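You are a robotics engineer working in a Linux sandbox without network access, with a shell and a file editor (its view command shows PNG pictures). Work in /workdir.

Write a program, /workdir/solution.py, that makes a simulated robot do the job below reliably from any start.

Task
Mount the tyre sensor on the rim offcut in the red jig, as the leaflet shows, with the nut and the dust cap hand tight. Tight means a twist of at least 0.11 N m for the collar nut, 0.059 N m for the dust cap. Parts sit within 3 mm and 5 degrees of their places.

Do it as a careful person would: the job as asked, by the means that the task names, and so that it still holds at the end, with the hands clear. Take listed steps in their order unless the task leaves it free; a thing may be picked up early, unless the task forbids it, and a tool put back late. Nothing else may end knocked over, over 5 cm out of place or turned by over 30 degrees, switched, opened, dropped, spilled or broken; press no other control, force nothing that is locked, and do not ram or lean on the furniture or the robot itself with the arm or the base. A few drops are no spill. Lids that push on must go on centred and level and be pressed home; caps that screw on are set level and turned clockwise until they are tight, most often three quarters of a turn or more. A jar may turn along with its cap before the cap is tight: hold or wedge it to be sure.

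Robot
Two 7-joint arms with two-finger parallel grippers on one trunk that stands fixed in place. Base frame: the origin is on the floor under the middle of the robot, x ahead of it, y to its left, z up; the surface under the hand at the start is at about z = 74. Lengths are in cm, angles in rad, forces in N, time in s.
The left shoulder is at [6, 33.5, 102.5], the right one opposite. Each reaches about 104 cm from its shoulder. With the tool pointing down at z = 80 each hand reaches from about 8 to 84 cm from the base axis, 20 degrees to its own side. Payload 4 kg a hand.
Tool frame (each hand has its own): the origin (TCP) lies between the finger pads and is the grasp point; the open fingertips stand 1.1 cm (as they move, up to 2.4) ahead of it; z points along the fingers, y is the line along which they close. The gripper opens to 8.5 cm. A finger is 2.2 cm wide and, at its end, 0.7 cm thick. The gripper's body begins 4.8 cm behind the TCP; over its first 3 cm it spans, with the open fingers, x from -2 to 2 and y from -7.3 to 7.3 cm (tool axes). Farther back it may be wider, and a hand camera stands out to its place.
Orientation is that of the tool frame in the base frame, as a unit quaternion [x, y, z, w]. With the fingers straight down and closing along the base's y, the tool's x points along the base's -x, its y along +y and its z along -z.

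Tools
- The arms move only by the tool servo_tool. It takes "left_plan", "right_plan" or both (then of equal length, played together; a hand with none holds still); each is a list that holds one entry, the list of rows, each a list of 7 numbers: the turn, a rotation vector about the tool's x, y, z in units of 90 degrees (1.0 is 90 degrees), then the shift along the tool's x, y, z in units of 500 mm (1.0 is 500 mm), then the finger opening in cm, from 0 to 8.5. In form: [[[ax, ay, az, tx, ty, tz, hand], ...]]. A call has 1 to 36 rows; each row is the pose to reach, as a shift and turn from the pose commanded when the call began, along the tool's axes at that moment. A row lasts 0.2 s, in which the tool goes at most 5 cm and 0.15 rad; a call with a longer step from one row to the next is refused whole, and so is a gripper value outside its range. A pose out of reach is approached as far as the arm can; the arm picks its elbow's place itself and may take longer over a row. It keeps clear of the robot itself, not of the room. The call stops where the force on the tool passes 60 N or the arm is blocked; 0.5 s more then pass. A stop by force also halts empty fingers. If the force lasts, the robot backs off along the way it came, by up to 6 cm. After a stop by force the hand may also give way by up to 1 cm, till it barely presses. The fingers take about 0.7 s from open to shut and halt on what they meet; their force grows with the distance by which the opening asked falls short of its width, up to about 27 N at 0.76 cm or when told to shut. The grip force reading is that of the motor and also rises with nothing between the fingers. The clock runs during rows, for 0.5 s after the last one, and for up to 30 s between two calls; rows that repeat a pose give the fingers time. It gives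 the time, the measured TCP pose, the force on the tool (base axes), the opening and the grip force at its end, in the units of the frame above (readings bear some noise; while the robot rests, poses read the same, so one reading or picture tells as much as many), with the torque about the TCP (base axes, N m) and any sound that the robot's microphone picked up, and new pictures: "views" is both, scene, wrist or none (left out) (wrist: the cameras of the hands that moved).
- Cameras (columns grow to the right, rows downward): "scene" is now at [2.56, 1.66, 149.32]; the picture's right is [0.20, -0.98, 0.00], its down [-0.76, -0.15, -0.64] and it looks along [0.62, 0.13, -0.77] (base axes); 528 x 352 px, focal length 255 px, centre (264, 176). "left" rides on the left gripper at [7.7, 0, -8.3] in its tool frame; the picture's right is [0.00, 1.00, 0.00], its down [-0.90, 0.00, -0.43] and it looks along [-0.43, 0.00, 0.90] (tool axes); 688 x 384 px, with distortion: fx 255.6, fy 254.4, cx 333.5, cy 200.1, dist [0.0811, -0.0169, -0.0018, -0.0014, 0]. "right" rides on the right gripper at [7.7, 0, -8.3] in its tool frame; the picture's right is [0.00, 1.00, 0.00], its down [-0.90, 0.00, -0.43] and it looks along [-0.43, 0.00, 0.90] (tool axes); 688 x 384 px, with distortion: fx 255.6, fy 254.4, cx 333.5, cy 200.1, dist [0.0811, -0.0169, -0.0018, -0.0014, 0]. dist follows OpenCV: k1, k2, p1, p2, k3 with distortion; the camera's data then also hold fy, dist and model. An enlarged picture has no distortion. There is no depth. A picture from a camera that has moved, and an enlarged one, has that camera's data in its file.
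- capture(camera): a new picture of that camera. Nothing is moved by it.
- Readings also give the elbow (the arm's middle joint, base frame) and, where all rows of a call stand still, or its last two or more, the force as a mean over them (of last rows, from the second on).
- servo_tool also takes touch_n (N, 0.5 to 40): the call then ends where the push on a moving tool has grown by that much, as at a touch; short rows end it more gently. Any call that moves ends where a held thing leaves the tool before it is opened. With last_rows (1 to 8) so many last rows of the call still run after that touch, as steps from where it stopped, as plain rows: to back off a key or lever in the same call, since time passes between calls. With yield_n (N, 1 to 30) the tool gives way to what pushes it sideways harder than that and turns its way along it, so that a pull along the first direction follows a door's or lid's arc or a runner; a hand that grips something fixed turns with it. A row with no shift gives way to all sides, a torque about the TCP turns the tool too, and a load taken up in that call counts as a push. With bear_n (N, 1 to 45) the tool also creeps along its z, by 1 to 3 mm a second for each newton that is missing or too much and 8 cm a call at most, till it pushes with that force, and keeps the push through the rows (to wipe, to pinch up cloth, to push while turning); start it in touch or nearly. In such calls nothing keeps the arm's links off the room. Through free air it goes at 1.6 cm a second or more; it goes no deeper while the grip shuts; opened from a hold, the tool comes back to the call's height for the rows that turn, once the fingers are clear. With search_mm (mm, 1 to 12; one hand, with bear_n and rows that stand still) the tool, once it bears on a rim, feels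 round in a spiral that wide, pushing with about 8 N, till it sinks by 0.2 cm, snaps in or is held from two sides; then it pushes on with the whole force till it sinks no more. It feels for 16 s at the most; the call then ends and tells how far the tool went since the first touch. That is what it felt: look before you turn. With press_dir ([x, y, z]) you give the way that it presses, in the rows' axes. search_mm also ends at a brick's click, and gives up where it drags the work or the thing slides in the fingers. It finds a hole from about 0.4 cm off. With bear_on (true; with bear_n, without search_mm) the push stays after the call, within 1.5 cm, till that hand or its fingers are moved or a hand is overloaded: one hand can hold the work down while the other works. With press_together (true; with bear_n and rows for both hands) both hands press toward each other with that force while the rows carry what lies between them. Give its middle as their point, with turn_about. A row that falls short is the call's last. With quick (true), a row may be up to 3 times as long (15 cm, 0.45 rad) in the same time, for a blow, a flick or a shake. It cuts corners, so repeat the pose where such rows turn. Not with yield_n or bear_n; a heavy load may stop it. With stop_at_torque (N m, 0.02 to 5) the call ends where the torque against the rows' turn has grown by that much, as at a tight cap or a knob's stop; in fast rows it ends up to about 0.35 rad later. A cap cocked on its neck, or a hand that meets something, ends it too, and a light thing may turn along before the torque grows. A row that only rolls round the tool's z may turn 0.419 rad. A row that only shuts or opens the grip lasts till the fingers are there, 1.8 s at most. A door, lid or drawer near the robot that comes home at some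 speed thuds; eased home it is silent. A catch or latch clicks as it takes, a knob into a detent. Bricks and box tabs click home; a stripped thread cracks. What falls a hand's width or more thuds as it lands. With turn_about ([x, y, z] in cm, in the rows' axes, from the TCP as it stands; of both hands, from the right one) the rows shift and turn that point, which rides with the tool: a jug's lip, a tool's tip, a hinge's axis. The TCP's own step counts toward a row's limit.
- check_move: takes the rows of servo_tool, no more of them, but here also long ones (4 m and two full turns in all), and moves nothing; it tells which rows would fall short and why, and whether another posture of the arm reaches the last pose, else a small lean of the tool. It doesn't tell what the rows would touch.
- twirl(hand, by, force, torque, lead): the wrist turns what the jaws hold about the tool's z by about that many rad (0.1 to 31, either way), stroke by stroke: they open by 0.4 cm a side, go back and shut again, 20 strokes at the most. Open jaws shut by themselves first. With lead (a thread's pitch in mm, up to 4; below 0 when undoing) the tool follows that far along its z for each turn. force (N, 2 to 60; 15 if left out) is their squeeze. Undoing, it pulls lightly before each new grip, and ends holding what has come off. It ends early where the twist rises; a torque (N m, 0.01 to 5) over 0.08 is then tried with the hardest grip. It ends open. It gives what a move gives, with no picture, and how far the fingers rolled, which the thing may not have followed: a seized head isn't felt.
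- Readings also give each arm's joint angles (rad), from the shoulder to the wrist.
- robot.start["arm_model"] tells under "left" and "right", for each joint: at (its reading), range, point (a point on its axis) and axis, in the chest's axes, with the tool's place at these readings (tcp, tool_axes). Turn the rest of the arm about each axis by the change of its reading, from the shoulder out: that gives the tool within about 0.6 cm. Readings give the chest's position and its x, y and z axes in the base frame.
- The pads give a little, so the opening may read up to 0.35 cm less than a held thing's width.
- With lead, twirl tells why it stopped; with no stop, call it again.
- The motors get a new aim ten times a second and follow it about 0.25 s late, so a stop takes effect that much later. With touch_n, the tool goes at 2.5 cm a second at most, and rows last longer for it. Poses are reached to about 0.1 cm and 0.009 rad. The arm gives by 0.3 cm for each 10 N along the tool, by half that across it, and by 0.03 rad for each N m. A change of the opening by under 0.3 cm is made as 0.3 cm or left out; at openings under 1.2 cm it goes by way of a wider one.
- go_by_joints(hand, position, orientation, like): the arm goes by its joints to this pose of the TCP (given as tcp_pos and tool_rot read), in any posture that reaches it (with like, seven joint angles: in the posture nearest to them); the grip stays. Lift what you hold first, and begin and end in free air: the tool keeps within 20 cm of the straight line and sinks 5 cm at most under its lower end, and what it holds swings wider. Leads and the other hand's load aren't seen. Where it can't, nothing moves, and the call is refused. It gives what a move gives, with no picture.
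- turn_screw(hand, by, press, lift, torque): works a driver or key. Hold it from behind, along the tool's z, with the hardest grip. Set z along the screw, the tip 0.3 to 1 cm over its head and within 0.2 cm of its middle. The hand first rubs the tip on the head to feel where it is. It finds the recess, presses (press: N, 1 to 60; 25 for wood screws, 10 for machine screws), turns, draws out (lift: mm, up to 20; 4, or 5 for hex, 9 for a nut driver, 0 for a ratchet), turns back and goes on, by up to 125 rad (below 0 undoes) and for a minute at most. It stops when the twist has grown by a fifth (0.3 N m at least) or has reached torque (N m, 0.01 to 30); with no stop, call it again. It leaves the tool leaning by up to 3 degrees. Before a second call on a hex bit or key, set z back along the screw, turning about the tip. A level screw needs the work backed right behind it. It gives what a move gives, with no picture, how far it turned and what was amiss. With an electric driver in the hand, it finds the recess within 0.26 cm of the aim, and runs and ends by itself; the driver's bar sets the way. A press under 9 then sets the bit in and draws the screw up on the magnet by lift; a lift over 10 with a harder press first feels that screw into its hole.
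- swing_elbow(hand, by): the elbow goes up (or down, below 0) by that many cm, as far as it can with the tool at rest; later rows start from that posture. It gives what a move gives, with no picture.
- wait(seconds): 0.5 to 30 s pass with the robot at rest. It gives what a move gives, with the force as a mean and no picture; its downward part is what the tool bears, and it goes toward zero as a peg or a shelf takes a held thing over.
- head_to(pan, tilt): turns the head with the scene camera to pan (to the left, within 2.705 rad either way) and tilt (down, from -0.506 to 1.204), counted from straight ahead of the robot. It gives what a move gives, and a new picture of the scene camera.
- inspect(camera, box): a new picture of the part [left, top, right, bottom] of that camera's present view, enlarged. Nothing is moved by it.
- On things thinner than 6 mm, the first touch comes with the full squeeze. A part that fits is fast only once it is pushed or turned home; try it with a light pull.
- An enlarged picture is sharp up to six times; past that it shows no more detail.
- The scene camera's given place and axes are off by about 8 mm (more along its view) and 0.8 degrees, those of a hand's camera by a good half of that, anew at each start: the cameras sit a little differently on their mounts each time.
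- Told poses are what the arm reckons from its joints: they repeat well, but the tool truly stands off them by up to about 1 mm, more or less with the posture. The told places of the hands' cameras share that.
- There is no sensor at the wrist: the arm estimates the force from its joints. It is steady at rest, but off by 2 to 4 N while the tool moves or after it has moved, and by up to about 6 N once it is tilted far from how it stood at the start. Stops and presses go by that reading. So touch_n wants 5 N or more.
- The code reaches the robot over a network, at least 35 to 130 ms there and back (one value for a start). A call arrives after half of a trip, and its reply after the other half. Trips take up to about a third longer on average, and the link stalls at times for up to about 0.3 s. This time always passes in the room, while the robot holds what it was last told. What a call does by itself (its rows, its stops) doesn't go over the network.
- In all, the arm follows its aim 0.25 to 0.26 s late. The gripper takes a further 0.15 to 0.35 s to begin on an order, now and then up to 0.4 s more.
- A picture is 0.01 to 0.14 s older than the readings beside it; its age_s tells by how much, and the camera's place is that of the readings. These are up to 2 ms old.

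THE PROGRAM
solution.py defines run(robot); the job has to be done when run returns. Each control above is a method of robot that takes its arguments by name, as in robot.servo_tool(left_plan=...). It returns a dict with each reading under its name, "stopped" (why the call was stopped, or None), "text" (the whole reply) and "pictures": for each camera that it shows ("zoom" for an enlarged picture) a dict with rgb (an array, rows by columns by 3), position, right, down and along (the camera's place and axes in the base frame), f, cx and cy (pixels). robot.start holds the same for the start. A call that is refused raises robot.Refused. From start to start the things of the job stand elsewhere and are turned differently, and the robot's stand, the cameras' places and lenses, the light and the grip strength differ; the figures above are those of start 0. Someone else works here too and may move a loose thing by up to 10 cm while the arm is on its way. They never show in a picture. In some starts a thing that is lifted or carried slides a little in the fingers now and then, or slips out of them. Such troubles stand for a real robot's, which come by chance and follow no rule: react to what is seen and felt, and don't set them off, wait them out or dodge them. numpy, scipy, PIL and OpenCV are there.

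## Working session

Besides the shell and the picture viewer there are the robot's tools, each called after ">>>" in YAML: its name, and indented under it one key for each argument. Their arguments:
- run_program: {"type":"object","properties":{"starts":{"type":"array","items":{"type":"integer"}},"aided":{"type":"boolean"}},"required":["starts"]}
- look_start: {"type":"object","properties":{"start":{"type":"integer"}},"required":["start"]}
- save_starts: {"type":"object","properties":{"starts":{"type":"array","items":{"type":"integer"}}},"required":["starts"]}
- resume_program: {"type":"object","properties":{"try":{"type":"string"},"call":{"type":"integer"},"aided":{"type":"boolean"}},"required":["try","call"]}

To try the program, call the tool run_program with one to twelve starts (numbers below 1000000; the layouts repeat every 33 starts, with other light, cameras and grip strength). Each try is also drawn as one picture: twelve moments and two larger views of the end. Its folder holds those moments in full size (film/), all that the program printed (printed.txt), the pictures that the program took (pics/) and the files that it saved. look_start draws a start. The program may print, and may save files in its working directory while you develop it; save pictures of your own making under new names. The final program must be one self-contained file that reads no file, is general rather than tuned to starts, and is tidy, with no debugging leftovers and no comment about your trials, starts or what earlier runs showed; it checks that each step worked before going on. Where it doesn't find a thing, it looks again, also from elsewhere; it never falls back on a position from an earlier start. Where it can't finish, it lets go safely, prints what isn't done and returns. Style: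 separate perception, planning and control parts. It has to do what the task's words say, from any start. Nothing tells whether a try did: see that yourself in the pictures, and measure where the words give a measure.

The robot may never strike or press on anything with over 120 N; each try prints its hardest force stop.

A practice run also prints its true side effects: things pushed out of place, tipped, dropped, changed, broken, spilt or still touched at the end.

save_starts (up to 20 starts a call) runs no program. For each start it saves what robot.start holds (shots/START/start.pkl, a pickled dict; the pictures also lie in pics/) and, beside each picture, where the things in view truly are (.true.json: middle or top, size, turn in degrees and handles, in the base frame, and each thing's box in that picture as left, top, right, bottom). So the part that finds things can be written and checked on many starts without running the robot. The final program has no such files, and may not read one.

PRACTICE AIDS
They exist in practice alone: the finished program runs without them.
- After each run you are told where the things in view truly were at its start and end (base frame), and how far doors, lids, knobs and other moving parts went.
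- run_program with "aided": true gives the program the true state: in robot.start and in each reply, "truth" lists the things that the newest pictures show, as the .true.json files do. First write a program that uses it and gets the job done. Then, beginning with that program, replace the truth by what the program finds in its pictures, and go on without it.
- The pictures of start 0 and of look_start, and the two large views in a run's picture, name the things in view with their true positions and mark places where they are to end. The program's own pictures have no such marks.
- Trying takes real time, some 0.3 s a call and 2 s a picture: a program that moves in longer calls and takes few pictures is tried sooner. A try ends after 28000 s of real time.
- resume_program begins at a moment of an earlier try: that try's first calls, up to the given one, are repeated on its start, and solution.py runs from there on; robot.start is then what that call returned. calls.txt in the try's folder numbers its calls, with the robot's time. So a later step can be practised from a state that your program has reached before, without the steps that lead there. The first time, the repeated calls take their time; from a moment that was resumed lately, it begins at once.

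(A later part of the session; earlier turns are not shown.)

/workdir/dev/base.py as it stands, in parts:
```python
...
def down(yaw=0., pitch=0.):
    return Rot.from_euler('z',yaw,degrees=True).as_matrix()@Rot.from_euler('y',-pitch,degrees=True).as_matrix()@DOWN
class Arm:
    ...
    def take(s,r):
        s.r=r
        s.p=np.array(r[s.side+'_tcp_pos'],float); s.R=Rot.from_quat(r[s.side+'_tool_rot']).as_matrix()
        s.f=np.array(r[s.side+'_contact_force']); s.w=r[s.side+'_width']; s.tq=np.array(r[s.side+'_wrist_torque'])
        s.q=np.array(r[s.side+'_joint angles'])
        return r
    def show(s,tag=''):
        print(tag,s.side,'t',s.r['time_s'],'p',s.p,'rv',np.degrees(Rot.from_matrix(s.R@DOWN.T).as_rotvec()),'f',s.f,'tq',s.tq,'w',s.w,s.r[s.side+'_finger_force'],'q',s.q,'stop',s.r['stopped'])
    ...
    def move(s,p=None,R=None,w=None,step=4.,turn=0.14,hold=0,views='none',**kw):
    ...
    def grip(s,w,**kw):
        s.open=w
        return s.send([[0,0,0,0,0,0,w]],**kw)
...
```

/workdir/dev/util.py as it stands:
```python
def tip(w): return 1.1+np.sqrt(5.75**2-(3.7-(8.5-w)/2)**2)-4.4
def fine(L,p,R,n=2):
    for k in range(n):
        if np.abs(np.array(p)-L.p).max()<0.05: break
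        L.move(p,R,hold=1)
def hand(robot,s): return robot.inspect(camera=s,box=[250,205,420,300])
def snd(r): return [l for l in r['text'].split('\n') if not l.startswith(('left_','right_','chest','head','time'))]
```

View /workdir/start0/pics/000_scene.png

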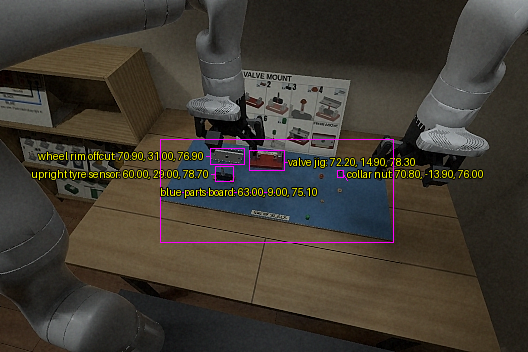

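```bash
cd /workdir && cat dev/e5.py dev/e6.py dev/e7.py; cat mont.py; ls shots/6 shots/6/pics; python3 -c "
import pickle,json
s=pickle.load(open('shots/6/start.pkl','rb'))
print(s.keys()); print(json.dumps(s['arm_model'],default=lambda x:x.tolist()))
print(s['text'])
print({k:(v if k!='rgb' else v.shape) for k,v in s['pictures']['left'].items()})
"; cat shots/6/pics/000_scene.true.json
```

```text
def run(robot):
    L=Arm(robot,'left'); L.open=3.0
    G=np.array([51.866,0.079,75.07]); R=down(20)
    L.move(G+[0,0,12],R); g=0.36+tip(1.3)
    L.move(G+[0,0,g+1],R,step=2); L.move(G+[0,0,g],R,step=.5,hold=2); fine(L,G+[0,0,g],R); L.show('down')
    L.grip(0); L.show('grip'); off=L.p-G
    L.move(G+[0,0,14],R,step=2); hand(robot,'left')
    S=np.array([60.38,11.69,76.85]); R=down(61)
    L.move(S+[0,0,g+9],R); L.move(S+[0,0,g+7.5],R,step=1); fine(L,S+[0,0,g+7.5],R); L.show('over'); hand(robot,'left')
    for z in (6.6,5.6,4.6,3.6,3.1,2.8):
        r=L.move(S+[0,0,g+z],R,step=.3,touch_n=10); L.show('z%.1f'%z); print(snd(r))
    hand(robot,'left')
    L.grip(3); L.move(S+[0,0,g+9],R,step=2); robot.inspect(camera='left',box=[250,140,420,235])
    # rim
    M=np.array([70.38,31.055,75.87]); R=down(90.15); ey=np.array([1.,0,0])
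    L.move([65,20,92],R,w=7.5); g=-0.25+tip(5.6)
    C=M+0.4*ey
    L.move(C+[0,0,10],R); L.move(C+[0,0,g+1],R,step=2);  L.move(C+[0,0,g],R,step=.5,hold=2); fine(L,C+[0,0,g],R); L.show('rim down')
    L.grip(0); L.show('rim grip'); robot.inspect(camera='left',box=[134,160,534,384])
    L.move(C+[0,0,15],R,step=2); L.show('rim up'); robot.inspect(camera='left',box=[134,160,534,384])
    a=1.061; R=down(np.degrees(a)+180); ey=np.array([-np.sin(a),np.cos(a),0]); C=np.array([60.38,11.69,75.05])+0.4*ey
    L.move([65,20,92],down(160)); L.move(C+[0,0,14],R); L.move(C+[0,0,g+9.4],R,step=1); fine(L,C+[0,0,g+9.4],R); L.show('rim over');  robot.inspect(camera='left',box=[134,160,534,384])
    for z in (8.4,7.2,6.6,6.0,5.5,5.1):
        r=L.move(C+[0,0,g+z],R,step=.3,touch_n=10); L.show('z%.1f'%z); print(snd(r))
    robot.inspect(camera='left',box=[134,160,534,384])
    L.grip(7.5); L.move(C+[0,0,13],R,step=2); robot.inspect(camera='left',box=[184,120,484,288])
def run(robot):
    L=Arm(robot,'left'); L.open=3.0
    G=np.array([51.866,0.079,75.07]); R=down(20)
    L.move(G+[0,0,12],R); g=0.36+tip(1.3)
    L.move(G+[0,0,g+1],R,step=2); L.move(G+[0,0,g],R,step=.5,hold=2); fine(L,G+[0,0,g],R); L.show('down')
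    for w in (1.25,1.2,1.1,1.0,.9,.8,.7):
        L.grip(2.0); L.grip(w); print(w,L.w,L.r['left_finger_force'],L.r['time_s']); L.take(robot.wait(seconds=1)); print('   ',L.w,L.r['left_finger_force'])
    L.grip(2.0); L.grip(1.15); L.show('grip')
    L.move(G+[0,0,14],R,step=2); hand(robot,'left')
    S=np.array([60.38,11.69,76.85]); R=down(61)
    L.move(S+[0,0,g+9],R); L.move(S+[0,0,g+7.5],R,step=1); fine(L,S+[0,0,g+7.5],R); L.show('over'); hand(robot,'left')
    for z in (6.6,5.6,4.6,3.6,3.1,2.8):
        r=L.move(S+[0,0,g+z],R,step=.3,touch_n=10); L.show('z%.1f'%z); print(snd(r)[1:])
    hand(robot,'left')
    L.grip(3); L.move(S+[0,0,g+9],R,step=2); robot.inspect(camera='left',box=[250,140,420,235])
    # rim
    M=np.array([70.38,31.055,75.87]); R=down(90.15); ey=np.array([1.,0,0])
    L.move([65,20,92],R,w=7.5); g=-0.25+tip(5.6)
    C=M+0.4*ey
    L.move(C+[0,0,10],R); L.move(C+[0,0,g+1],R,step=2);  L.move(C+[0,0,g],R,step=.5,hold=2); fine(L,C+[0,0,g],R); L.show('rim down')
    L.grip(0); L.show('rim grip')
    L.move(C+[0,0,15],R,step=2)
    a=1.061; R=down(np.degrees(a)+180); ey=np.array([-np.sin(a),np.cos(a),0]); C=np.array([60.38,11.69,75.05])+0.4*ey
    L.move([65,20,92],down(160)); L.move(C+[0,0,14],R); L.move(C+[0,0,g+9.4],R,step=1); fine(L,C+[0,0,g+9.4],R); L.show('rim over')
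    for z in (8.4,7.2,6.6,6.0,5.5,5.1,4.9):
        r=L.move(C+[0,0,g+z],R,step=.3,touch_n=10); L.show('z%.1f'%z); print(snd(r)[1:])
    L.grip(7.5); L.move(C+[0,0,13],R,step=2); robot.inspect(camera='left',box=[184,120,484,288])
    # nut
    N=np.array([59.377,-3.984,75.07]); R=down(121); g=0.7+tip(1.4)
    L.move(N+[0,0,14],R,w=3); L.move(N+[0,0,g+1],R,step=2); L.move(N+[0,0,g],R,step=.5,hold=2); fine(L,N+[0,0,g],R); L.show('nut down')
    L.grip(0); L.show('grip'); L.move(N+[0,0,15],R,step=2); hand(robot,'left')
    R=down(151)
    L.move(S+[0,0,g+10],R); L.move(S+[0,0,g+7.5],R,step=1); fine(L,S+[0,0,g+7.5],R); L.show('over'); hand(robot,'left')
    for z in (6.6,6.1,5.6,5.1,4.6,4.1,3.6):
        r=L.move(S+[0,0,g+z],R,step=.2,touch_n=6); L.show('z%.1f'%z); print(snd(r)[1:])
        if r['stopped'] or L.f[2]>5: break
    hand(robot,'left')
def run(robot):
    L=Arm(robot,'left'); L.open=3.0
    if robot.start['time_s']>200:
        L.show('start')
        for k in range(4):
            r=L.take(robot.twirl(hand='left',by=12.5,lead=1.0,torque=0.13)); L.show('twirl'); print(snd(r))
            L.open=L.w; hand(robot,'left')
        return
    G=np.array([51.866,0.079,75.07]); R=down(20)
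    L.move(G+[0,0,12],R)
    for zt,w in ((.33,1.2),(.33,1.1),(.33,1.0),(.33,0.9),(.05,1.75),(.05,1.6)):
        g=zt+tip(1.3)
        L.move(G+[0,0,g+1],R,step=2,w=2.6); L.move(G+[0,0,g],R,step=.5,hold=2); fine(L,G+[0,0,g],R)
        L.grip(w); L.show('grip %.2f'%w); hand(robot,'left')
        r=L.move(G+[0,0,g+.6],R,step=.2,hold=2); L.show('  up'); print(snd(r)[1:]); hand(robot,'left')
        r=L.move(G+[0,0,g+.03],R,step=.2,hold=2); L.grip(2.6)
import sys
from PIL import Image, ImageDraw
def mont(files,out,cols=2,rot=False,scale=1.0):
    ims=[Image.open(f).convert('RGB') for f in files]
    if rot: ims=[i.rotate(180) for i in ims]
    if scale!=1: ims=[i.resize((int(i.width*scale),int(i.height*scale)),Image.LANCZOS) for i in ims]
    w=max(i.width for i in ims);h=max(i.height for i in ims)
    M=Image.new('RGB',(w*cols,h*((len(ims)+cols-1)//cols)))
    d=ImageDraw.Draw(M)
    for k,i in enumerate(ims):
        M.paste(i,((k%cols)*w,(k//cols)*h)); d.text(((k%cols)*w+3,(k//cols)*h+3),files[k].split('/')[-1] if len(set(f.split('/')[1] for f in files))==1 else files[k].split('/')[1]+' '+files[k].split('/')[-1],fill=(255,255,0))
    M.save(out)
if __name__=='__main__':
    a=sys.argv[1:]; cols=2; rot=False; scale=1.0
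    while a[0].startswith('-'):
        o=a.pop(0)
        if o=='-r': rot=True
        elif o.startswith('-c'): cols=int(o[2:])
        elif o.startswith('-s'): scale=float(o[2:])
    mont(a,'pics/m.png',cols,rot,scale)
shots/6:
pics
start.pkl

shots/6/pics:
000_left.json
000_left.png
000_left.true.json
000_right.json
000_right.png
000_right.true.json
000_scene.json
000_scene.png
000_scene.true.json
dict_keys(['stopped', 'text', 'time_s', 'left_tcp_pos', 'left_tool_rot', 'left_contact_force', 'left_wrist_torque', 'left_width', 'left_finger_force', 'left_joint angles', 'left_elbow', 'right_tcp_pos', 'right_tool_rot', 'right_contact_force', 'right_wrist_torque', 'right_width', 'right_finger_force', 'right_joint angles', 'right_elbow', 'chest position', 'chest axes', 'head pan, tilt', 'pictures', 'arm_model'])
{"left": {"at": [-0.00454, 0.25883, -0.5517, 1.45944, 0.13526, 1.46363, 2.59565], "range": [[-3.05433, 3.05433], [-2.19911, 2.19911], [-3.05433, 3.05433], [0.03491, 2.53073], [-3.05433, 3.05433], [-2.04204, 2.04204], [-3.05433, 3.05433]], "point": [[6.0, 33.0, -12.84], [6.0, 33.54, 0.0], [11.38, 34.2, 20.34], [16.44, 33.68, 40.76], [33.82, 22.36, 38.57], [42.8, 16.87, 37.42], [42.76, 16.87, 20.67]], "axis": [[0.0, 0.0, -1.0], [-0.0046, 1.0, 0.0], [0.2559, 0.0012, 0.9667], [0.5028, 0.8539, -0.1341], [0.849, -0.517, -0.1091], [0.5201, 0.8541, -0.0001], [-0.0019, 0.0011, -1.0]], "slides": [false, false, false, false, false, false, false], "tcp": [42.73, 16.89, 6.47], "tool_axes": [[-1.0, 0.0011, 0.0019], [0.0011, 1.0, 0.0011], [-0.0019, 0.0011, -1.0]]}, "right": {"at": [-0.15481, 0.30613, -0.79552, 1.42838, 0.21799, 1.4961, 2.50856], "range": [[-3.05433, 3.05433], [-2.19911, 2.19911], [-3.05433, 3.05433], [0.03491, 2.53073], [-3.05433, 3.05433], [-2.04204, 2.04204], [-3.05433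, 3.05433]], "point": [[6.0, -33.0, -12.84], [5.92, -33.53, 0.0], [12.08, -35.14, 20.06], [17.99, -35.61, 40.26], [34.38, -22.8, 38.86], [42.89, -16.54, 38.09], [42.9, -16.52, 21.34]], "axis": [[0.0, 0.0, 1.0], [0.1542, 0.988, 0.0], [-0.2977, 0.0465, -0.9535], [-0.5649, 0.7966, 0.2152], [-0.804, -0.5901, 0.0734], [-0.5917, 0.8062, -0.0005], [-0.0014, -0.0004, 1.0]], "slides": [false, false, false, false, false, false, false], "tcp": [42.92, -16.51, 7.14], "tool_axes": [[-1.0, -0.0001, -0.0014], [-0.0001, 1.0, 0.0004], [0.0014, 0.0004, -1.0]]}}
time_s: 0.0
left_tcp_pos: [42.72, 16.89, 108.95]
left_tool_rot: [0.001, 1.0, 0.001, -0.001]
left_contact_force: [0.0, 0.0, 0.0]
left_wrist_torque: [0.0, 0.0, 0.0]
left_width: 8.52
left_finger_force: 0.0
left_joint angles: [-0.005, 0.258, -0.552, 1.459, 0.136, 1.464, 2.595]
left_elbow: [16.39, 33.7, 143.21]
right_tcp_pos: [42.9, -16.5, 109.63]
right_tool_rot: [0.0, 1.0, 0.0, 0.001]
right_contact_force: [0.0, 0.0, 0.0]
right_wrist_torque: [0.0, 0.0, 0.0]
right_width: 8.52
right_finger_force: 0.1
right_joint angles: [-0.155, 0.305, -0.796, 1.428, 0.218, 1.496, 2.508]
right_elbow: [18.0, -35.59, 142.69]
chest position: [-0.02, -0.0, 102.47]
chest axes: [[1.0, 0.0, 0.0], [0.0, 1.0, 0.0], [0.0, 0.0, 1.0]]
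head pan, tilt: [0.187, 0.89]
{'position': array([ 35.04,  16.9 , 117.25]), 'right': array([1.e-04, 1.e+00, 2.e-03]), 'down': array([ 0.9036, -0.001 ,  0.4285]), 'along': array([ 0.4285,  0.0017, -0.9036]), 'f': 255.6, 'cx': 333.5, 'cy': 200.1, 'fy': 254.4, 'dist': array([ 0.0811, -0.0169, -0.0018, -0.0014,  0.    ]), 'model': 'radial', 'age_s': 0.102, 'rgb': (384, 688, 3)}
{"time_s": 0.0, "things": [{"name": "valve jig", "centre": [60.5, 11.6, 78.3], "size": [13.0, 8.0, 6.4], "yaw": 61.0, "tilt": 0, "foot_top_z": [75.1, 81.5], "box": [250, 157, 288, 189]}, {"name": "upright tyre sensor", "centre": [60.0, 29.0, 78.7], "size": [6.7, 1.5, 7.2], "yaw": -90.0, "tilt": 0, "foot_top_z": [75.1, 82.3], "box": [216, 157, 234, 172]}, {"name": "sealing grommet", "centre": [68.0, -7.0, 76.3], "size": [1.9, 1.8, 0.8], "yaw": -90.0, "tilt": 0, "foot_top_z": [75.9, 76.6]}, {"name": "wheel rim offcut", "centre": [70.9, 31.0, 76.9], "size": [12.4, 5.6, 2.1], "yaw": -90.0, "tilt": 0, "foot_top_z": [75.9, 78.0], "box": [212, 140, 244, 155]}, {"name": "collar nut", "centre": [59.5, -4.1, 76.0], "size": [1.9, 1.8, 1.9], "yaw": 151.0, "tilt": 0, "foot_top_z": [75.1, 77.0]}, {"name": "dust cap", "centre": [48.0, -7.4, 75.9], "size": [1.3, 1.3, 1.6], "yaw": 63.0, "tilt": 0, "foot_top_z": [75.1, 76.6]}, {"name": "blue parts board", "centre": [63.0, 9.0, 75.1], "size": [80.0, 33.0, 2.3], "yaw": -90.0, "tilt": 0, "foot_top_z": [74.0, 76.3], "box": [165, 132, 385, 227]}]}
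```

```bash
cd /workdir && cat > dev/e10.py <<'EOF'
def run(robot):
    L=Arm(robot,'left'); L.open=3.2
    L.move([L.p[0],L.p[1],92],L.R)
    G=np.array([67.9,-6.93,75.87]); t=20; R=down(147,-t)
    def tcp(P,R,back,w,side=0.): return np.array(P)-R[:,2]*(tip(w)-back)-R[:,0]*side
    C=tcp(G+[0,0,.12],R,0.35,1.85)
    L.move(C+[0,0,10],R); L.show('above')
    robot.inspect(camera='left',box=[250,150,420,245])
    L.move(C+[0,0,2],R,step=2); L.move(C,R,step=.5,hold=2); L.show('down'); print(C-L.p); hand(robot,'left')
    L.grip(0); L.show('grip'); hand(robot,'left')
    for z in (.3,.6,1.0,2.): 
        r=L.move(C+[0,0,z],R,step=.2); L.show('up'); print(snd(r)[1:])
    L.move(C+[0,0,14],R,step=2); hand(robot,'left')
    S=np.array([60.38,11.69,75.05]); R=down(61,-t)
    C=tcp(S+[0,0,.12],R,0.35,1.85)
    L.move(C+[0,0,13],R); L.move(C+[0,0,9.4],R,step=1,hold=2); L.show('over'); print(C-L.p); hand(robot,'left')
    for z in (8.6,8.1,7.6,7.1,6.6,6.1,5.6,5.3,5.0,4.8,4.6,4.4):
        r=L.move(C+[0,0,z],R,step=.15,touch_n=20); L.show('z%.1f'%z); print(snd(r)[1:])
        if r['stopped'] or L.f[2]>18: break
    hand(robot,'left')
    L.grip(3); L.move(L.p+[0,0,4],R,step=2); robot.inspect(camera='left',box=[250,170,420,265])
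    L.move(L.p+[0,0,4],R,step=2)
    R=down(151,30)
    L.move(S+[0,0,13],R); L.show('side'); robot.inspect(camera='left',box=[234,100,434,212])
EOF
cat dev/base.py dev/util.py dev/e10.py > solution.py
```

```text
(no output)
```

>>> resume_program:
  try: "005_start6"
  call: 49

```text
start 6: the program ran to its end; ended at 105 s after 36 calls; force stops 0; side effects: none; picture: runs/014_start6/film.png
truly, at the start (base frame, cm): valve jig middle [60.5, 11.6, 78.3], turned 61.0 degrees; upright tyre sensor middle [60.0, 29.0, 78.7], turned -90.0 degrees; sealing grommet middle [68.0, -7.0, 76.3], turned -90.0 degrees; wheel rim offcut middle [70.9, 31.0, 76.9], turned -90.0 degrees; collar nut middle [59.5, -4.1, 76.0], turned 151.0 degrees; dust cap middle [48.0, -7.4, 75.9], turned 63.0 degrees; blue parts board middle [63.0, 9.0, 75.1], turned -90.0 degrees
truly, at the end (base frame, cm): valve jig middle [60.5, 11.6, 78.3], turned 61.0 degrees; upright tyre sensor middle [60.5, 11.6, 80.5], turned -119.0 degrees; sealing grommet middle [60.5, 11.6, 80.5], turned -177.0 degrees; wheel rim offcut middle [70.9, 31.0, 76.9], turned -90.0 degrees; collar nut middle [59.5, -4.1, 76.0], turned 151.0 degrees; dust cap middle [48.0, -7.4, 75.9], turned 63.0 degrees; blue parts board middle [63.0, 9.0, 75.1], turned -90.0 degrees; valve mount leaflet middle [89.8, 9.0, 87.3], turned -90.0 degrees
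 1.119 -0.058  1.225  1.834] stop None
[-0.034 -0.045 -9.438]
z8.6 left t 81.8 p [60.73 12.3  85.7 ] rv [-10.747  18.113  60.497] f [-1.2  0.4  1.1] tq [ 0.09 -0.08  0.05] w 1.89 37.9 q [ 0.023  0.927 -0.358  1.134 -0.061  1.199  1.845] stop None
[]
z8.1 left t 83.3 p [60.7  12.31 85.19] rv [-10.735  18.093  59.827] f [-1.9  0.7  0.4] tq [-0.05 -0.31  0.19] w 1.89 38.0 q [ 0.023  0.935 -0.358  1.133 -0.056  1.196  1.854] stop None
[]
z7.6 left t 84.7 p [60.68 12.32 84.84] rv [-10.389  17.878  60.521] f [-1.6 -0.2  0.6] tq [ 0.16 -0.1   0.2 ] w 1.89 38.1 q [ 0.028  0.937 -0.353  1.14  -0.054  1.185  1.841] stop None
[]
z7.1 left t 86.4 p [60.72 12.33 84.14] rv [-10.747  18.113  60.497] f [-1.9 -1.3  0.8] tq [ 0.13 -0.23  0.18] w 1.89 38.1 q [ 0.023  0.948 -0.356  1.147 -0.056  1.171  1.85 ] stop None
[]
z6.6 left t 87.7 p [60.8  12.31 83.79] rv [-10.747  18.113  60.497] f [-1.9 -0.6  0.7] tq [ 0.17 -0.23  0.23] w 1.89 38.1 q [ 0.023  0.951 -0.356  1.148 -0.056  1.164  1.852] stop None
[]
z6.1 left t 89.1 p [60.68 12.32 83.25] rv [-10.747  18.113  60.497] f [-1.9  0.5  1.2] tq [ 0.09 -0.21  0.21] w 1.89 38.0 q [ 0.021  0.958 -0.356  1.155 -0.054  1.15   1.854] stop None
[]
z5.6 left t 90.6 p [60.68 12.35 82.64] rv [-10.62   18.224  59.981] f [-2.   0.6  0.4] tq [ 0.   -0.28  0.19] w 1.89 37.9 q [ 0.021  0.967 -0.358  1.155 -0.051  1.145  1.862] stop None
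[]
z5.3 left t 91.6 p [60.72 12.27 82.45] rv [-10.268  17.998  60.518] f [-2.6  0.   0.7] tq [ 0.   -0.35  0.13] w 1.89 38.0 q [ 0.03   0.969 -0.351  1.154 -0.047  1.143  1.85 ] stop None
[]
z5.0 left t 92.9 p [60.76 12.28 82.23] rv [-10.747  18.113  60.497] f [-2.7 -0.6  2.9] tq [ 0.08 -0.29  0.23] w 1.89 37.8 q [ 0.021  0.974 -0.356  1.159 -0.052  1.133  1.859] stop None
[]
z4.8 left t 94.2 p [60.77 12.28 82.23] rv [-10.863  18.346  59.867] f [-3.4 -1.4  8.3] tq [ 0.16 -0.22  0.26] w 1.89 37.4 q [ 0.019  0.977 -0.36   1.154 -0.051  1.138  1.868] stop None
[]
z4.6 left t 95.6 p [60.77 12.28 82.23] rv [-10.751  18.119  60.398] f [-4.1 -0.2 15.3] tq [ 0.11 -0.08  0.18] w 1.89 37.8 q [ 0.023  0.976 -0.356  1.155 -0.051  1.138  1.859] stop None
[]
z4.4 left t 97.3 p [60.78 12.26 82.13] rv [-10.984  17.743  60.351] f [-6.8  0.5 23.9] tq [0.02 0.05 0.22] w 1.89 37.3 q [ 0.021  0.97  -0.358  1.168 -0.049  1.121  1.861] stop None
[]
side left t 104.7 p [60.39 11.9  88.26] rv [ 32.831  -6.688 140.9  ] f [-0.9  0.3 -0.6] tq [-0.01  0.05 -0.11] w 2.97 0.1 q [ 0.428  1.26   0.265  0.283 -0.175  2.047  0.295] stop None
```

```bash
cd /workdir && cut -c1-150 runs/014_start6/printed.txt | head -20; ls runs/014_start6/pics; rm -f pics/m.png; python3 mont.py -r -c3 -s0.7 $(ls runs/014_start6/pics/*zoom.png | tail -8)
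```

```text
above left t 62.9 p [67.32 -6.49 87.89] rv [-25.373   7.689 145.32 ] f [ 0.5 -1.  -0.4] tq [0.07 0.21 0.05] w 3.24 0.0 q [ 0.641  0.906  0.168  1.044 
down left t 66.4 p [67.31 -6.44 77.99] rv [-25.504   7.682 145.191] f [-1.7 -1.   1.2] tq [ 0.11 -0.06  0.22] w 3.24 0.1 q [ 0.642  1.028  0.164  1.12
[-0.009 -0.101 -0.038]
grip left t 67.8 p [67.35 -6.49 78.01] rv [-25.509   7.223 145.065] f [-2.5 -1.3  2.4] tq [0.14 0.06 0.06] w 1.77 37.9 q [ 0.648  1.03   0.169  1.121 
up left t 69.0 p [67.31 -6.53 78.22] rv [-25.806   7.68  145.005] f [-1.2 -1.3  1.2] tq [0.14 0.04 0.05] w 1.89 37.8 q [ 0.646  1.023  0.166  1.129 -0
[]
up left t 70.0 p [67.32 -6.55 78.54] rv [-25.806   7.68  145.005] f [-0.5 -0.5  0.3] tq [0.02 0.1  0.03] w 1.89 37.5 q [ 0.646  1.019  0.166  1.127 -0
[]
up left t 71.3 p [67.26 -6.58 78.93] rv [-25.019   7.368 145.048] f [-0.2 -0.2  1.4] tq [-0.05  0.09  0.07] w 1.89 37.9 q [ 0.648  1.018  0.169  1.11 
[]
up left t 73.1 p [67.3  -6.45 80.  ] rv [-25.955   7.833 144.978] f [-1.3 -0.2  0.5] tq [0.   0.01 0.05] w 1.89 37.9 q [ 0.644  0.995  0.168  1.127 -0
[]
over left t 79.8 p [60.76 12.36 86.57] rv [-10.389  17.878  60.521] f [-2.2 -0.2  0.2] tq [ 0.04 -0.25  0.18] w 1.89 37.6 q [ 0.03   0.916 -0.353  1.1
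[-0.034 -0.045 -9.438]
z8.6 left t 81.8 p [60.73 12.3  85.7 ] rv [-10.747  18.113  60.497] f [-1.2  0.4  1.1] tq [ 0.09 -0.08  0.05] w 1.89 37.9 q [ 0.023  0.927 -0.358  1.1
[]
z8.1 left t 83.3 p [60.7  12.31 85.19] rv [-10.735  18.093  59.827] f [-1.9  0.7  0.4] tq [-0.05 -0.31  0.19] w 1.89 38.0 q [ 0.023  0.935 -0.358  1.1
[]
z7.6 left t 84.7 p [60.68 12.32 84.84] rv [-10.389  17.878  60.521] f [-1.6 -0.2  0.6] tq [ 0.16 -0.1   0.2 ] w 1.89 38.1 q [ 0.028  0.937 -0.353  1.1
[]
064_zoom.json
064_zoom.png
067_zoom.json
067_zoom.png
069_zoom.json
069_zoom.png
077_zoom.json
077_zoom.png
081_zoom.json
081_zoom.png
097_zoom.json
097_zoom.png
100_zoom.json
100_zoom.png
104_zoom.json
104_zoom.png
```

View /workdir/pics/m.png

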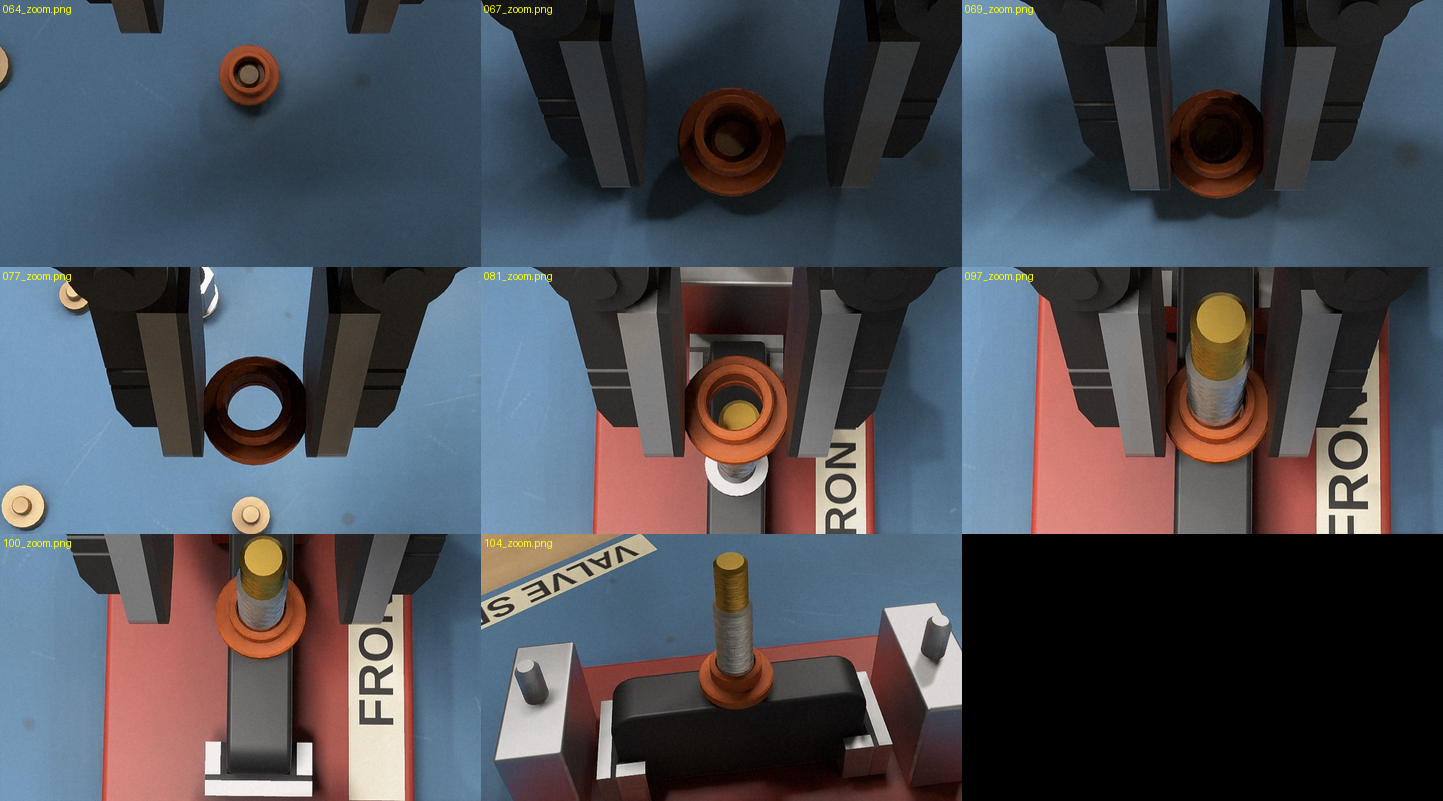

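```bash
cd /workdir && tail -3 runs/014_start6/calls.txt | cut -c1-200; cat > dev/e11.py <<'EOF'
def run(robot):
    L=Arm(robot,'left'); L.open=3.0
    def tcp(P,R,back,w,side=0.): return np.array(P)-R[:,2]*(tip(w)-back)-R[:,0]*side
    S=np.array([60.38,11.69,75.05])
    M=np.array([70.38,31.055,75.87]); R=down(90.15); ey=np.array([1.,0,0])
    L.move([65,20,92],R,w=7.5); g=-0.25+tip(5.6)
    C=M+0.4*ey
    L.move(C+[0,0,10],R); L.move(C+[0,0,g+1],R,step=2);  L.move(C+[0,0,g],R,step=.5,hold=2); L.show('rim down')
    L.grip(0); L.show('rim grip')
    L.move(C+[0,0,15],R,step=2); robot.inspect(camera='left',box=[134,160,534,384])
    a=1.061; R=down(np.degrees(a)+180); ey=np.array([-np.sin(a),np.cos(a),0]); C=S+0.4*ey
    L.move([65,20,92],down(160)); L.move(C+[0,0,14],R); L.move(C+[0,0,g+9.4],R,step=1); L.show('rim over')
    for z in (8.4,7.2,6.6,6.0,5.5,5.3,5.1,4.9,4.7):
        r=L.move(C+[0,0,g+z],R,step=.3,touch_n=20); L.show('z%.1f'%z); print(L.p[2]-C[2]-g,snd(r)[1:])
        if r['stopped'] or L.f[2]>18: break
    robot.inspect(camera='left',box=[134,160,534,384])
    L.grip(7.5); L.move(C+[0,0,13],R,step=2); robot.inspect(camera='left',box=[184,120,484,288])
    # nut
    N=np.array([59.377,-3.984,75.07]); R=down(121,-28)
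    C=tcp(N+[0,0,1.3],R,0.4,1.4)
    L.move(C+[0,0,12],R,w=3); L.move(C+[0,0,1],R,step=2); L.move(C,R,step=.5,hold=2); L.show('nut down')
    L.grip(0); L.show('grip'); L.move(C+[0,0,14],R,step=2); hand(robot,'left')
    R=down(151,-28); C=tcp(S+[0,0,1.3],R,0.4,1.4)
    L.move(C+[0,0,13],R); L.move(C+[0,0,9.4],R,step=1,hold=2); L.show('over'); hand(robot,'left')
    for z in (8.4,7.6,7.1,6.6,6.3,6.0,5.7):
        r=L.move(C+[0,0,z],R,step=.2,touch_n=6); L.show('z%.1f'%z); print(L.p[2]-C[2],snd(r)[1:])
        if r['stopped'] or L.f[2]>5: break
    hand(robot,'left')
    L.grip(2.6); L.move(L.p+[0,0,4],R,step=2); hand(robot,'left')
    R=down(151); g=6.38+0.7+tip(1.4)
    L.move(S+[0,0,g+4],R); L.move(S+[0,0,g],R,step=1,hold=2); L.show('at nut'); hand(robot,'left')
    for k in range(5):
        r=L.take(robot.twirl(hand='left',by=12.5,lead=1.0,torque=0.14)); L.show('twirl'); print(snd(r))
        L.open=L.w; hand(robot,'left')
        if 'torque asked' in r['text']: break
    L.move(L.p+[0,0,6],L.R,step=2)
EOF
cat dev/base.py dev/util.py dev/e11.py > solution.py
```

```text
83 101.4 s servo_tool
84 104.7 s servo_tool
85 104.9 s inspect
```

>>> resume_program:
  try: "014_start6"
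  call: 84

```text
start 6: the program ran to its end; ended at 354 s after 54 calls; force stops 0; side effects: none; picture: runs/015_start6/film.png
truly, at the start (base frame, cm): valve jig middle [60.5, 11.6, 78.3], turned 61.0 degrees; upright tyre sensor middle [60.0, 29.0, 78.7], turned -90.0 degrees; sealing grommet middle [68.0, -7.0, 76.3], turned -90.0 degrees; wheel rim offcut middle [70.9, 31.0, 76.9], turned -90.0 degrees; collar nut middle [59.5, -4.1, 76.0], turned 151.0 degrees; dust cap middle [48.0, -7.4, 75.9], turned 63.0 degrees; blue parts board middle [63.0, 9.0, 75.1], turned -90.0 degrees
truly, at the end (base frame, cm): valve jig middle [60.5, 11.6, 78.3], turned 61.0 degrees; upright tyre sensor middle [60.5, 11.5, 80.5], turned -119.0 degrees; wheel rim offcut middle [60.1, 11.8, 81.4], turned 61.0 degrees; collar nut middle [60.5, 11.5, 81.8], turned 165.0 degrees; dust cap middle [48.0, -7.4, 75.9], turned 63.0 degrees; blue parts board middle [63.0, 9.0, 75.1], turned -90.0 degrees; valve mount leaflet middle [89.8, 9.0, 87.3], turned -90.0 degrees
 q [ 0.314  0.553 -0.012  1.857 -0.3    0.264  0.45 ] stop None
z8.4 left t 154.2 p [59.54 12.22 86.56] rv [-36.674   9.404 147.322] f [-0.6 -0.7  0.5] tq [-0.03  0.03  0.09] w 1.41 38.0 q [ 0.305  0.572 -0.024  1.864 -0.304  0.236  0.457] stop None
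8.401685234803836 []
z7.6 left t 155.8 p [59.49 12.14 85.72] rv [-36.446   9.542 146.878] f [-0.9  0.3  0.6] tq [-0.15  0.15  0.06] w 1.41 37.9 q [ 0.29   0.59  -0.045  1.873 -0.304  0.209  0.471] stop None
7.561685234803832 []
z7.1 left t 157.1 p [59.53 12.14 85.32] rv [-36.446   9.542 146.878] f [-0.2 -0.2  0.5] tq [-0.08  0.14  0.07] w 1.41 38.0 q [ 0.286  0.599 -0.051  1.873 -0.304  0.201  0.475] stop None
7.1616852348038265 []
z6.6 left t 158.4 p [59.57 12.13 84.79] rv [-37.277   9.084 147.073] f [-0.9 -0.7  0.2] tq [0.02 0.16 0.12] w 1.41 38.1 q [ 0.295  0.607 -0.047  1.887 -0.307  0.168  0.468] stop None
6.6316852348038395 []
z6.3 left t 159.4 p [59.58 12.13 84.55] rv [-36.674   9.404 147.322] f [-2.7 -0.4  4. ] tq [0.05 0.15 0.12] w 1.41 37.7 q [ 0.288  0.614 -0.054  1.88  -0.307  0.176  0.469] stop None
6.39168523480383 []
z6.0 left t 160.5 p [59.56 12.16 84.53] rv [-36.894   9.692 146.636] f [-4.2 -0.4  9.3] tq [0.   0.17 0.09] w 1.41 38.0 q [ 0.267  0.616 -0.075  1.885 -0.304  0.166  0.483] stop None
6.371685234803834 []
at nut left t 167.4 p [60.33 11.65 84.56] rv [  0.     -0.312 151.177] f [ 0.1 -0.2  0.7] tq [ 0.05  0.23 -0.01] w 2.61 0.0 q [ 0.438  0.827  0.124  1.26  -0.101  1.061  0.199] stop None
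twirl left t 216.2 p [60.36 11.58 84.34] rv [  0.347  -0.347 -25.766] f [-1.1  0.  -0.6] tq [-0.06 -0.09 -0.01] w 2.19 0.0 q [ 0.037  0.955 -0.73   1.241  0.639  1.171  2.8  ] stop None
['fingers rolled: 12.497', 'strokes: 5']
twirl left t 273.7 p [60.34 11.66 84.17] rv [  0.115  -0.346 -22.013] f [-0.8 -1.7 -0.1] tq [0.24 0.04 0.01] w 2.19 0.0 q [ 0.021  0.963 -0.756  1.248  0.663  1.171  2.717] stop None
['fingers rolled: 12.497', 'strokes: 5']
twirl left t 331.6 p [60.26 11.66 84.04] rv [ -0.115  -0.806 -18.642] f [-1.  -0.8 -0.4] tq [ 0.14 -0.06 -0.02] w 2.19 0.1 q [ 0.016  0.956 -0.754  1.267  0.663  1.15   2.656] stop None
['fingers rolled: 12.497', 'strokes: 5']
twirl left t 352.7 p [60.3  11.67 84.07] rv [ -1.171   0.    135.585] f [-0.8  0.8 -0.2] tq [-0.07  0.07 -0.01] w 2.19 0.1 q [ 0.311  0.827 -0.119  1.285  0.105  1.018  0.33 ] stop the twist at the wrist rose to the torque asked for
['fingers rolled: 0.192', 'strokes: 2', 'stopped: the twist at the wrist rose to the torque asked for']
```

```bash
cd /workdir && cut -c1-150 runs/015_start6/printed.txt | head -26; tail -2 runs/015_start6/calls.txt; rm -f pics/m.png; python3 mont.py -r -c4 -s0.55 $(ls runs/015_start6/pics/*zoom.png | tail -12)
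```

```text
rim down left t 111.3 p [70.7  31.02 77.58] rv [ 0.382  0.255 90.162] f [-1.7 -0.1  0.7] tq [ 0.04 -0.07 -0.04] w 7.53 0.1 q [ 0.04   1.068  0.026  0.
rim grip left t 113.3 p [70.72 31.02 77.62] rv [ 0.255  0.127 90.162] f [-2.   0.   3.3] tq [ 0.04 -0.07  0.01] w 5.55 37.5 q [ 0.04   1.068  0.026  0
rim over left t 122.1 p [60.03 11.87 86.22] rv [  -0.      -0.277 -119.33 ] f [-0.6 -0.5 -0.9] tq [0.1  0.07 0.11] w 5.55 37.2 q [ 0.674  0.85   0.604
z8.4 left t 123.6 p [60.06 11.85 85.16] rv [  -0.277    0.553 -119.329] f [-0.8 -0.2  0.4] tq [-0.04 -0.01 -0.04] w 5.55 38.2 q [ 0.67   0.871  0.599 
8.368497377870819 []
z7.2 left t 125.0 p [60.05 11.87 84.06] rv [  -0.138   -0.276 -118.918] f [-0.8 -0.8  0.3] tq [0.07 0.04 0.08] w 5.55 37.4 q [ 0.668  0.876  0.592  1.
7.268497377870824 []
z6.6 left t 126.3 p [60.04 11.93 83.37] rv [   0.138    0.414 -118.917] f [-0.6 -1.2 -1.3] tq [ 0.13  0.1  -0.01] w 5.55 37.6 q [ 0.672  0.888  0.592 
6.578497377870827 []
z6.0 left t 127.3 p [60.02 11.86 82.75] rv [   0.138   -0.415 -119.33 ] f [ 0.2 -1.6  0. ] tq [0.09 0.05 0.15] w 5.55 38.0 q [ 0.665  0.89   0.581  1.
5.958497377870822 []
z5.5 left t 128.4 p [60.03 11.82 82.57] rv [   0.277   -0.138 -119.487] f [-1.3 -2.3  3.6] tq [ 0.1  -0.13  0.03] w 5.55 37.7 q [ 0.67   0.895  0.583 
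5.778497377870815 []
z5.3 left t 129.4 p [60.07 11.9  82.08] rv [  -0.276    0.138 -119.231] f [-1.6 -1.1  6. ] tq [ 0.06 -0.17 -0.03] w 5.55 37.5 q [ 0.661  0.904  0.578 
5.28849737787082 []
z5.1 left t 130.2 p [60.06 11.9  82.08] rv [  -0.138   -0.    -119.231] f [-1.  -0.2  8.1] tq [0.1  0.07 0.1 ] w 5.55 38.8 q [ 0.661  0.902  0.578  1.
5.28849737787082 []
z4.9 left t 131.3 p [60.07 11.9  82.08] rv [  -0.138   -0.    -119.231] f [-3.2  0.6 14.5] tq [0.11 0.15 0.04] w 5.55 37.7 q [ 0.661  0.904  0.578  1.
5.28849737787082 []
z4.7 left t 132.3 p [60.06 11.9  82.04] rv [   0.553   -0.277 -119.173] f [-5.7  2.6 23.1] tq [0.01 0.05 0.04] w 5.55 37.2 q [ 0.667  0.899  0.578  1.
5.248497377870828 []
nut down left t 143.6 p [58.85 -3.13 78.15] rv [-29.956  16.658 118.144] f [-1.  -0.5  0.9] tq [0.12 0.05 0.17] w 3.03 0.1 q [ 0.316  0.876 -0.269  1.
grip left t 144.9 p [58.86 -3.13 78.15] rv [-29.956  16.658 118.144] f [-1.  -0.5  0.9] tq [0.13 0.09 0.21] w 1.41 37.7 q [ 0.316  0.876 -0.269  1.62 
over left t 152.2 p [59.51 12.22 87.58] rv [-36.674   9.404 147.322] f [-0.9 -0.5  1.1] tq [0.04 0.03 0.05] w 1.41 37.6 q [ 0.314  0.553 -0.012  1.857
z8.4 left t 154.2 p [59.54 12.22 86.56] rv [-36.674   9.404 147.322] f [-0.6 -0.7  0.5] tq [-0.03  0.03  0.09] w 1.41 38.0 q [ 0.305  0.572 -0.024  1.
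8.401685234803836 []
137 352.8 s inspect
138 354.1 s servo_tool
```

View /workdir/pics/m.png

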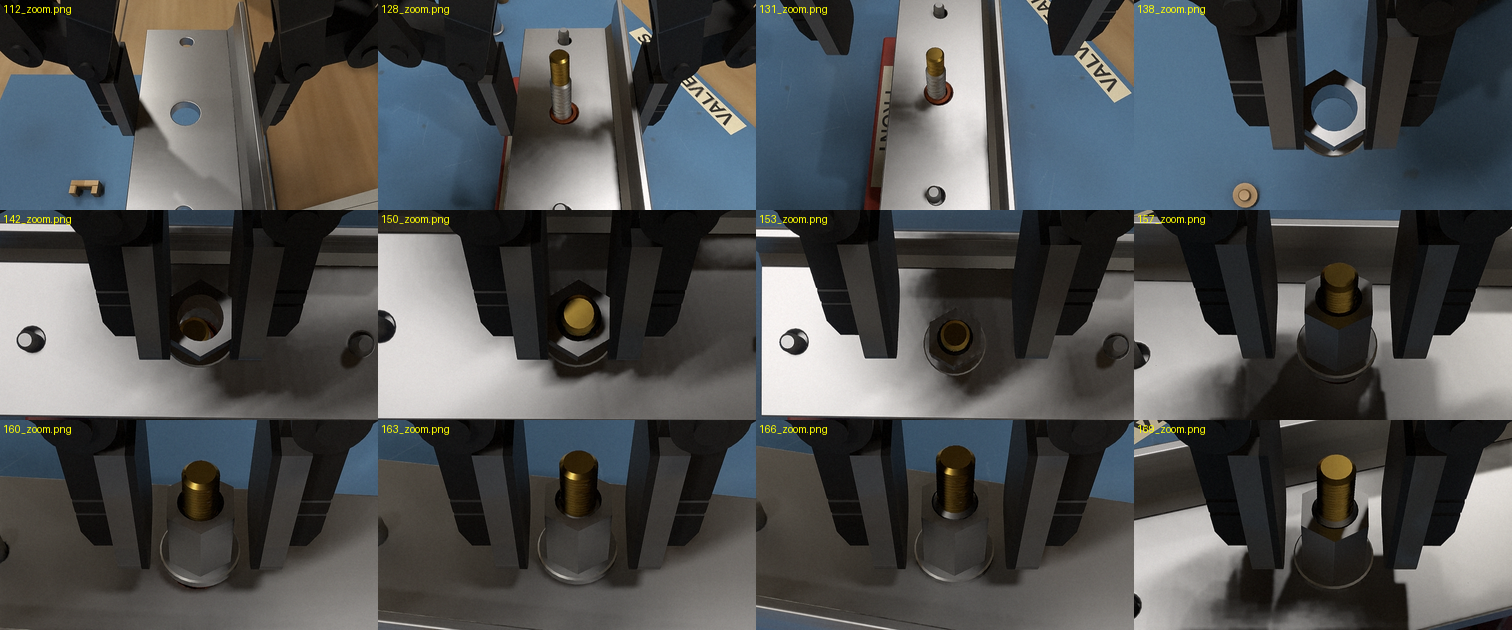

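```bash
cd /workdir && cat > dev/e12.py <<'EOF'
def run(robot):
    L=Arm(robot,'left'); L.open=3.0
    def tcp(P,R,back,w,side=0.): return np.array(P)-R[:,2]*(tip(w)-back)-R[:,0]*side
    S=np.array([60.38,11.66,75.05])
    N=np.array([47.876,-7.276,75.07]); R=down(135,-10)
    C=tcp(N+[0,0,0.9],R,0.4,1.3)
    L.move(C+[0,0,14],R,w=3); L.move(C+[0,0,1],R,step=2); L.move(C,R,step=.5,hold=2); L.show('cap down'); hand(robot,'left')
    L.grip(0); L.show('grip'); L.move(C+[0,0,14],R,step=2); hand(robot,'left')
    R=down(151,-10); C=tcp(S+[0,0,0.9],R,0.4,1.3)
    L.move(C+[0,0,13],R); L.move(C+[0,0,9.4],R,step=1,hold=2); L.show('over'); hand(robot,'left')
    for z in (9.0,8.7,8.4,8.1,7.8,7.5,7.2):
        r=L.move(C+[0,0,z],R,step=.15,touch_n=6); L.show('z%.1f'%z); print(L.p[2]-C[2],snd(r)[1:])
        if r['stopped'] or L.f[2]>5: break
    z=L.p[2]-C[2]
    hand(robot,'left')
    L.grip(2.6); L.move(L.p+[0,0,3],R,step=2); hand(robot,'left')
    R=down(151); g=z+0.5+tip(1.3)
    L.move(S+[0,0,g+3],R); L.move(S+[0,0,g],R,step=1,hold=2); L.show('at cap'); hand(robot,'left')
    for k in range(8):
        r=L.take(robot.twirl(hand='left',by=6.3,lead=0.8,torque=0.078)); L.show('twirl'); print(snd(r))
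        L.open=L.w; hand(robot,'left')
        if r['stopped']: break
    L.move(L.p+[0,0,4],L.R,step=2); hand(robot,'left')
EOF
cat dev/base.py dev/util.py dev/e12.py > solution.py
```

```text
(no output)
```

>>> resume_program:
  try: "015_start6"
  call: 138

```text
start 6: the program ran to its end; ended at 475 s after 30 calls; force stops 0; side effects: none; picture: runs/016_start6/film.png
truly, at the start (base frame, cm): valve jig middle [60.5, 11.6, 78.3], turned 61.0 degrees; upright tyre sensor middle [60.0, 29.0, 78.7], turned -90.0 degrees; sealing grommet middle [68.0, -7.0, 76.3], turned -90.0 degrees; wheel rim offcut middle [70.9, 31.0, 76.9], turned -90.0 degrees; collar nut middle [59.5, -4.1, 76.0], turned 151.0 degrees; dust cap middle [48.0, -7.4, 75.9], turned 63.0 degrees; blue parts board middle [63.0, 9.0, 75.1], turned -90.0 degrees
truly, at the end (base frame, cm): valve jig middle [60.5, 11.6, 78.3], turned 61.0 degrees; upright tyre sensor middle [60.5, 11.6, 80.5], turned -119.0 degrees; sealing grommet middle [60.5, 11.6, 80.5], turned -175.0 degrees; wheel rim offcut middle [60.2, 11.9, 81.4], turned 61.0 degrees; collar nut middle [60.5, 11.6, 81.8], turned 165.0 degrees; dust cap middle [60.5, 11.6, 83.9], turned 84.0 degrees; blue parts board middle [63.0, 9.0, 75.1], turned -90.0 degrees; valve mount leaflet middle [89.8, 9.0, 87.3], turned -90.0 degrees
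r left t 367.1 p [60.1  11.86 87.43] rv [-13.447   2.658 150.888] f [-1.  -1.4  0.7] tq [0.18 0.05 0.01] w 1.29 37.9 q [ 0.316  0.682 -0.077  1.473  0.047  0.812  0.098] stop None
z9.0 left t 368.7 p [60.   11.83 86.91] rv [-13.262   3.745 150.409] f [-1.5 -1.2 -0.2] tq [-0.01 -0.11  0.05] w 1.29 37.5 q [ 0.302  0.691 -0.089  1.478  0.038  0.801  0.115] stop None
8.942000525655303 []
z8.7 left t 369.7 p [60.11 11.83 86.68] rv [-13.262   3.745 150.409] f [-1.7 -1.1  0.5] tq [ 0.06 -0.13  0.15] w 1.29 37.9 q [ 0.302  0.695 -0.089  1.478  0.038  0.798  0.117] stop None
8.712000525655313 []
z8.4 left t 371.0 p [60.12 11.82 86.42] rv [-12.953   3.277 150.44 ] f [-1.9  0.1  1.1] tq [-0.14 -0.13  0.05] w 1.29 37.8 q [ 0.309  0.7   -0.084  1.477  0.045  0.798  0.11 ] stop None
8.452000525655308 []
z8.1 left t 372.2 p [60.05 11.83 86.2 ] rv [-12.953   3.277 150.44 ] f [-2.   0.7  3.7] tq [-0.17 -0.05  0.  ] w 1.29 38.0 q [ 0.309  0.702 -0.084  1.48   0.044  0.791  0.112] stop None
8.232000525655309 []
z7.8 left t 373.7 p [60.06 11.82 86.21] rv [-13.108   3.277 150.429] f [-1.4  0.8  1.7] tq [-0.18 -0.1   0.  ] w 1.29 38.1 q [ 0.309  0.702 -0.084  1.48   0.045  0.791  0.11 ] stop stopped in row 3 (left hand): the force on the tool changed by as much as was asked; the commanded pose now lies on the row's line, as far along as the tool got
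8.2420005256553 ["stopped in row 3 (left hand): the force on the tool changed by as much as was asked; the commanded pose now lies on the row's line, as far along as the tool got"]
at cap left t 379.2 p [60.41 11.66 86.2 ] rv [ -0.156  -0.313 151.51 ] f [-0.4 -0.3  0.4] tq [0.02 0.05 0.02] w 2.64 0.1 q [ 0.342  0.81  -0.063  1.236  0.056  1.094  0.087] stop None
twirl left t 402.1 p [60.37 11.68 86.16] rv [ -0.347  -0.347 -28.711] f [-0.8  0.1 -0.5] tq [-0.1  -0.1  -0.05] w 1.95 0.1 q [ 0.     0.951 -0.805  1.229  0.67   1.22   2.838] stop None
['fingers rolled: 6.283', 'strokes: 3']
twirl left t 433.7 p [60.28 11.69 86.15] rv [ -0.463  -0.926 -28.6  ] f [-1.3 -1.2  0.3] tq [ 0.12 -0.06 -0.1 ] w 1.95 0.0 q [-0.003  0.944 -0.805  1.244  0.674  1.203  2.831] stop None
['fingers rolled: 6.283', 'strokes: 3']
twirl left t 473.3 p [60.28 11.62 86.1 ] rv [-0.698 -0.582 34.331] f [-0.8  0.   0.2] tq [-0.01  0.01 -0.08] w 2.01 0.0 q [ 0.099  0.873 -0.557  1.246  0.463  1.131  1.862] stop the twist at the wrist rose to the torque asked for
['fingers rolled: 5.62', 'strokes: 4', 'stopped: the twist at the wrist rose to the torque asked for']
```

```bash
cd /workdir && cut -c1-150 runs/016_start6/printed.txt | head -3; tail -2 runs/016_start6/calls.txt; rm -f pics/m.png; python3 mont.py -r -c4 -s0.55 $(ls runs/016_start6/pics/*zoom.png | tail -10)
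```

```text
cap down left t 359.4 p [47.64 -7.01 77.97] rv [-11.839   5.116 134.47 ] f [-1.9 -1.4  0.6] tq [ 0.09 -0.03  0.14] w 3.0 0.2 q [ 0.693  0.824 -0.112  
grip left t 360.9 p [47.65 -7.02 77.98] rv [-11.839   5.116 134.47 ] f [-1.9 -1.4  0.6] tq [ 0.06 -0.05  0.16] w 1.29 36.9 q [ 0.693  0.824 -0.112  1.
over left t 367.1 p [60.1  11.86 87.43] rv [-13.447   2.658 150.888] f [-1.  -1.4  0.7] tq [0.18 0.05 0.01] w 1.29 37.9 q [ 0.316  0.682 -0.077  1.473
167 474.5 s servo_tool
168 474.7 s inspect
```

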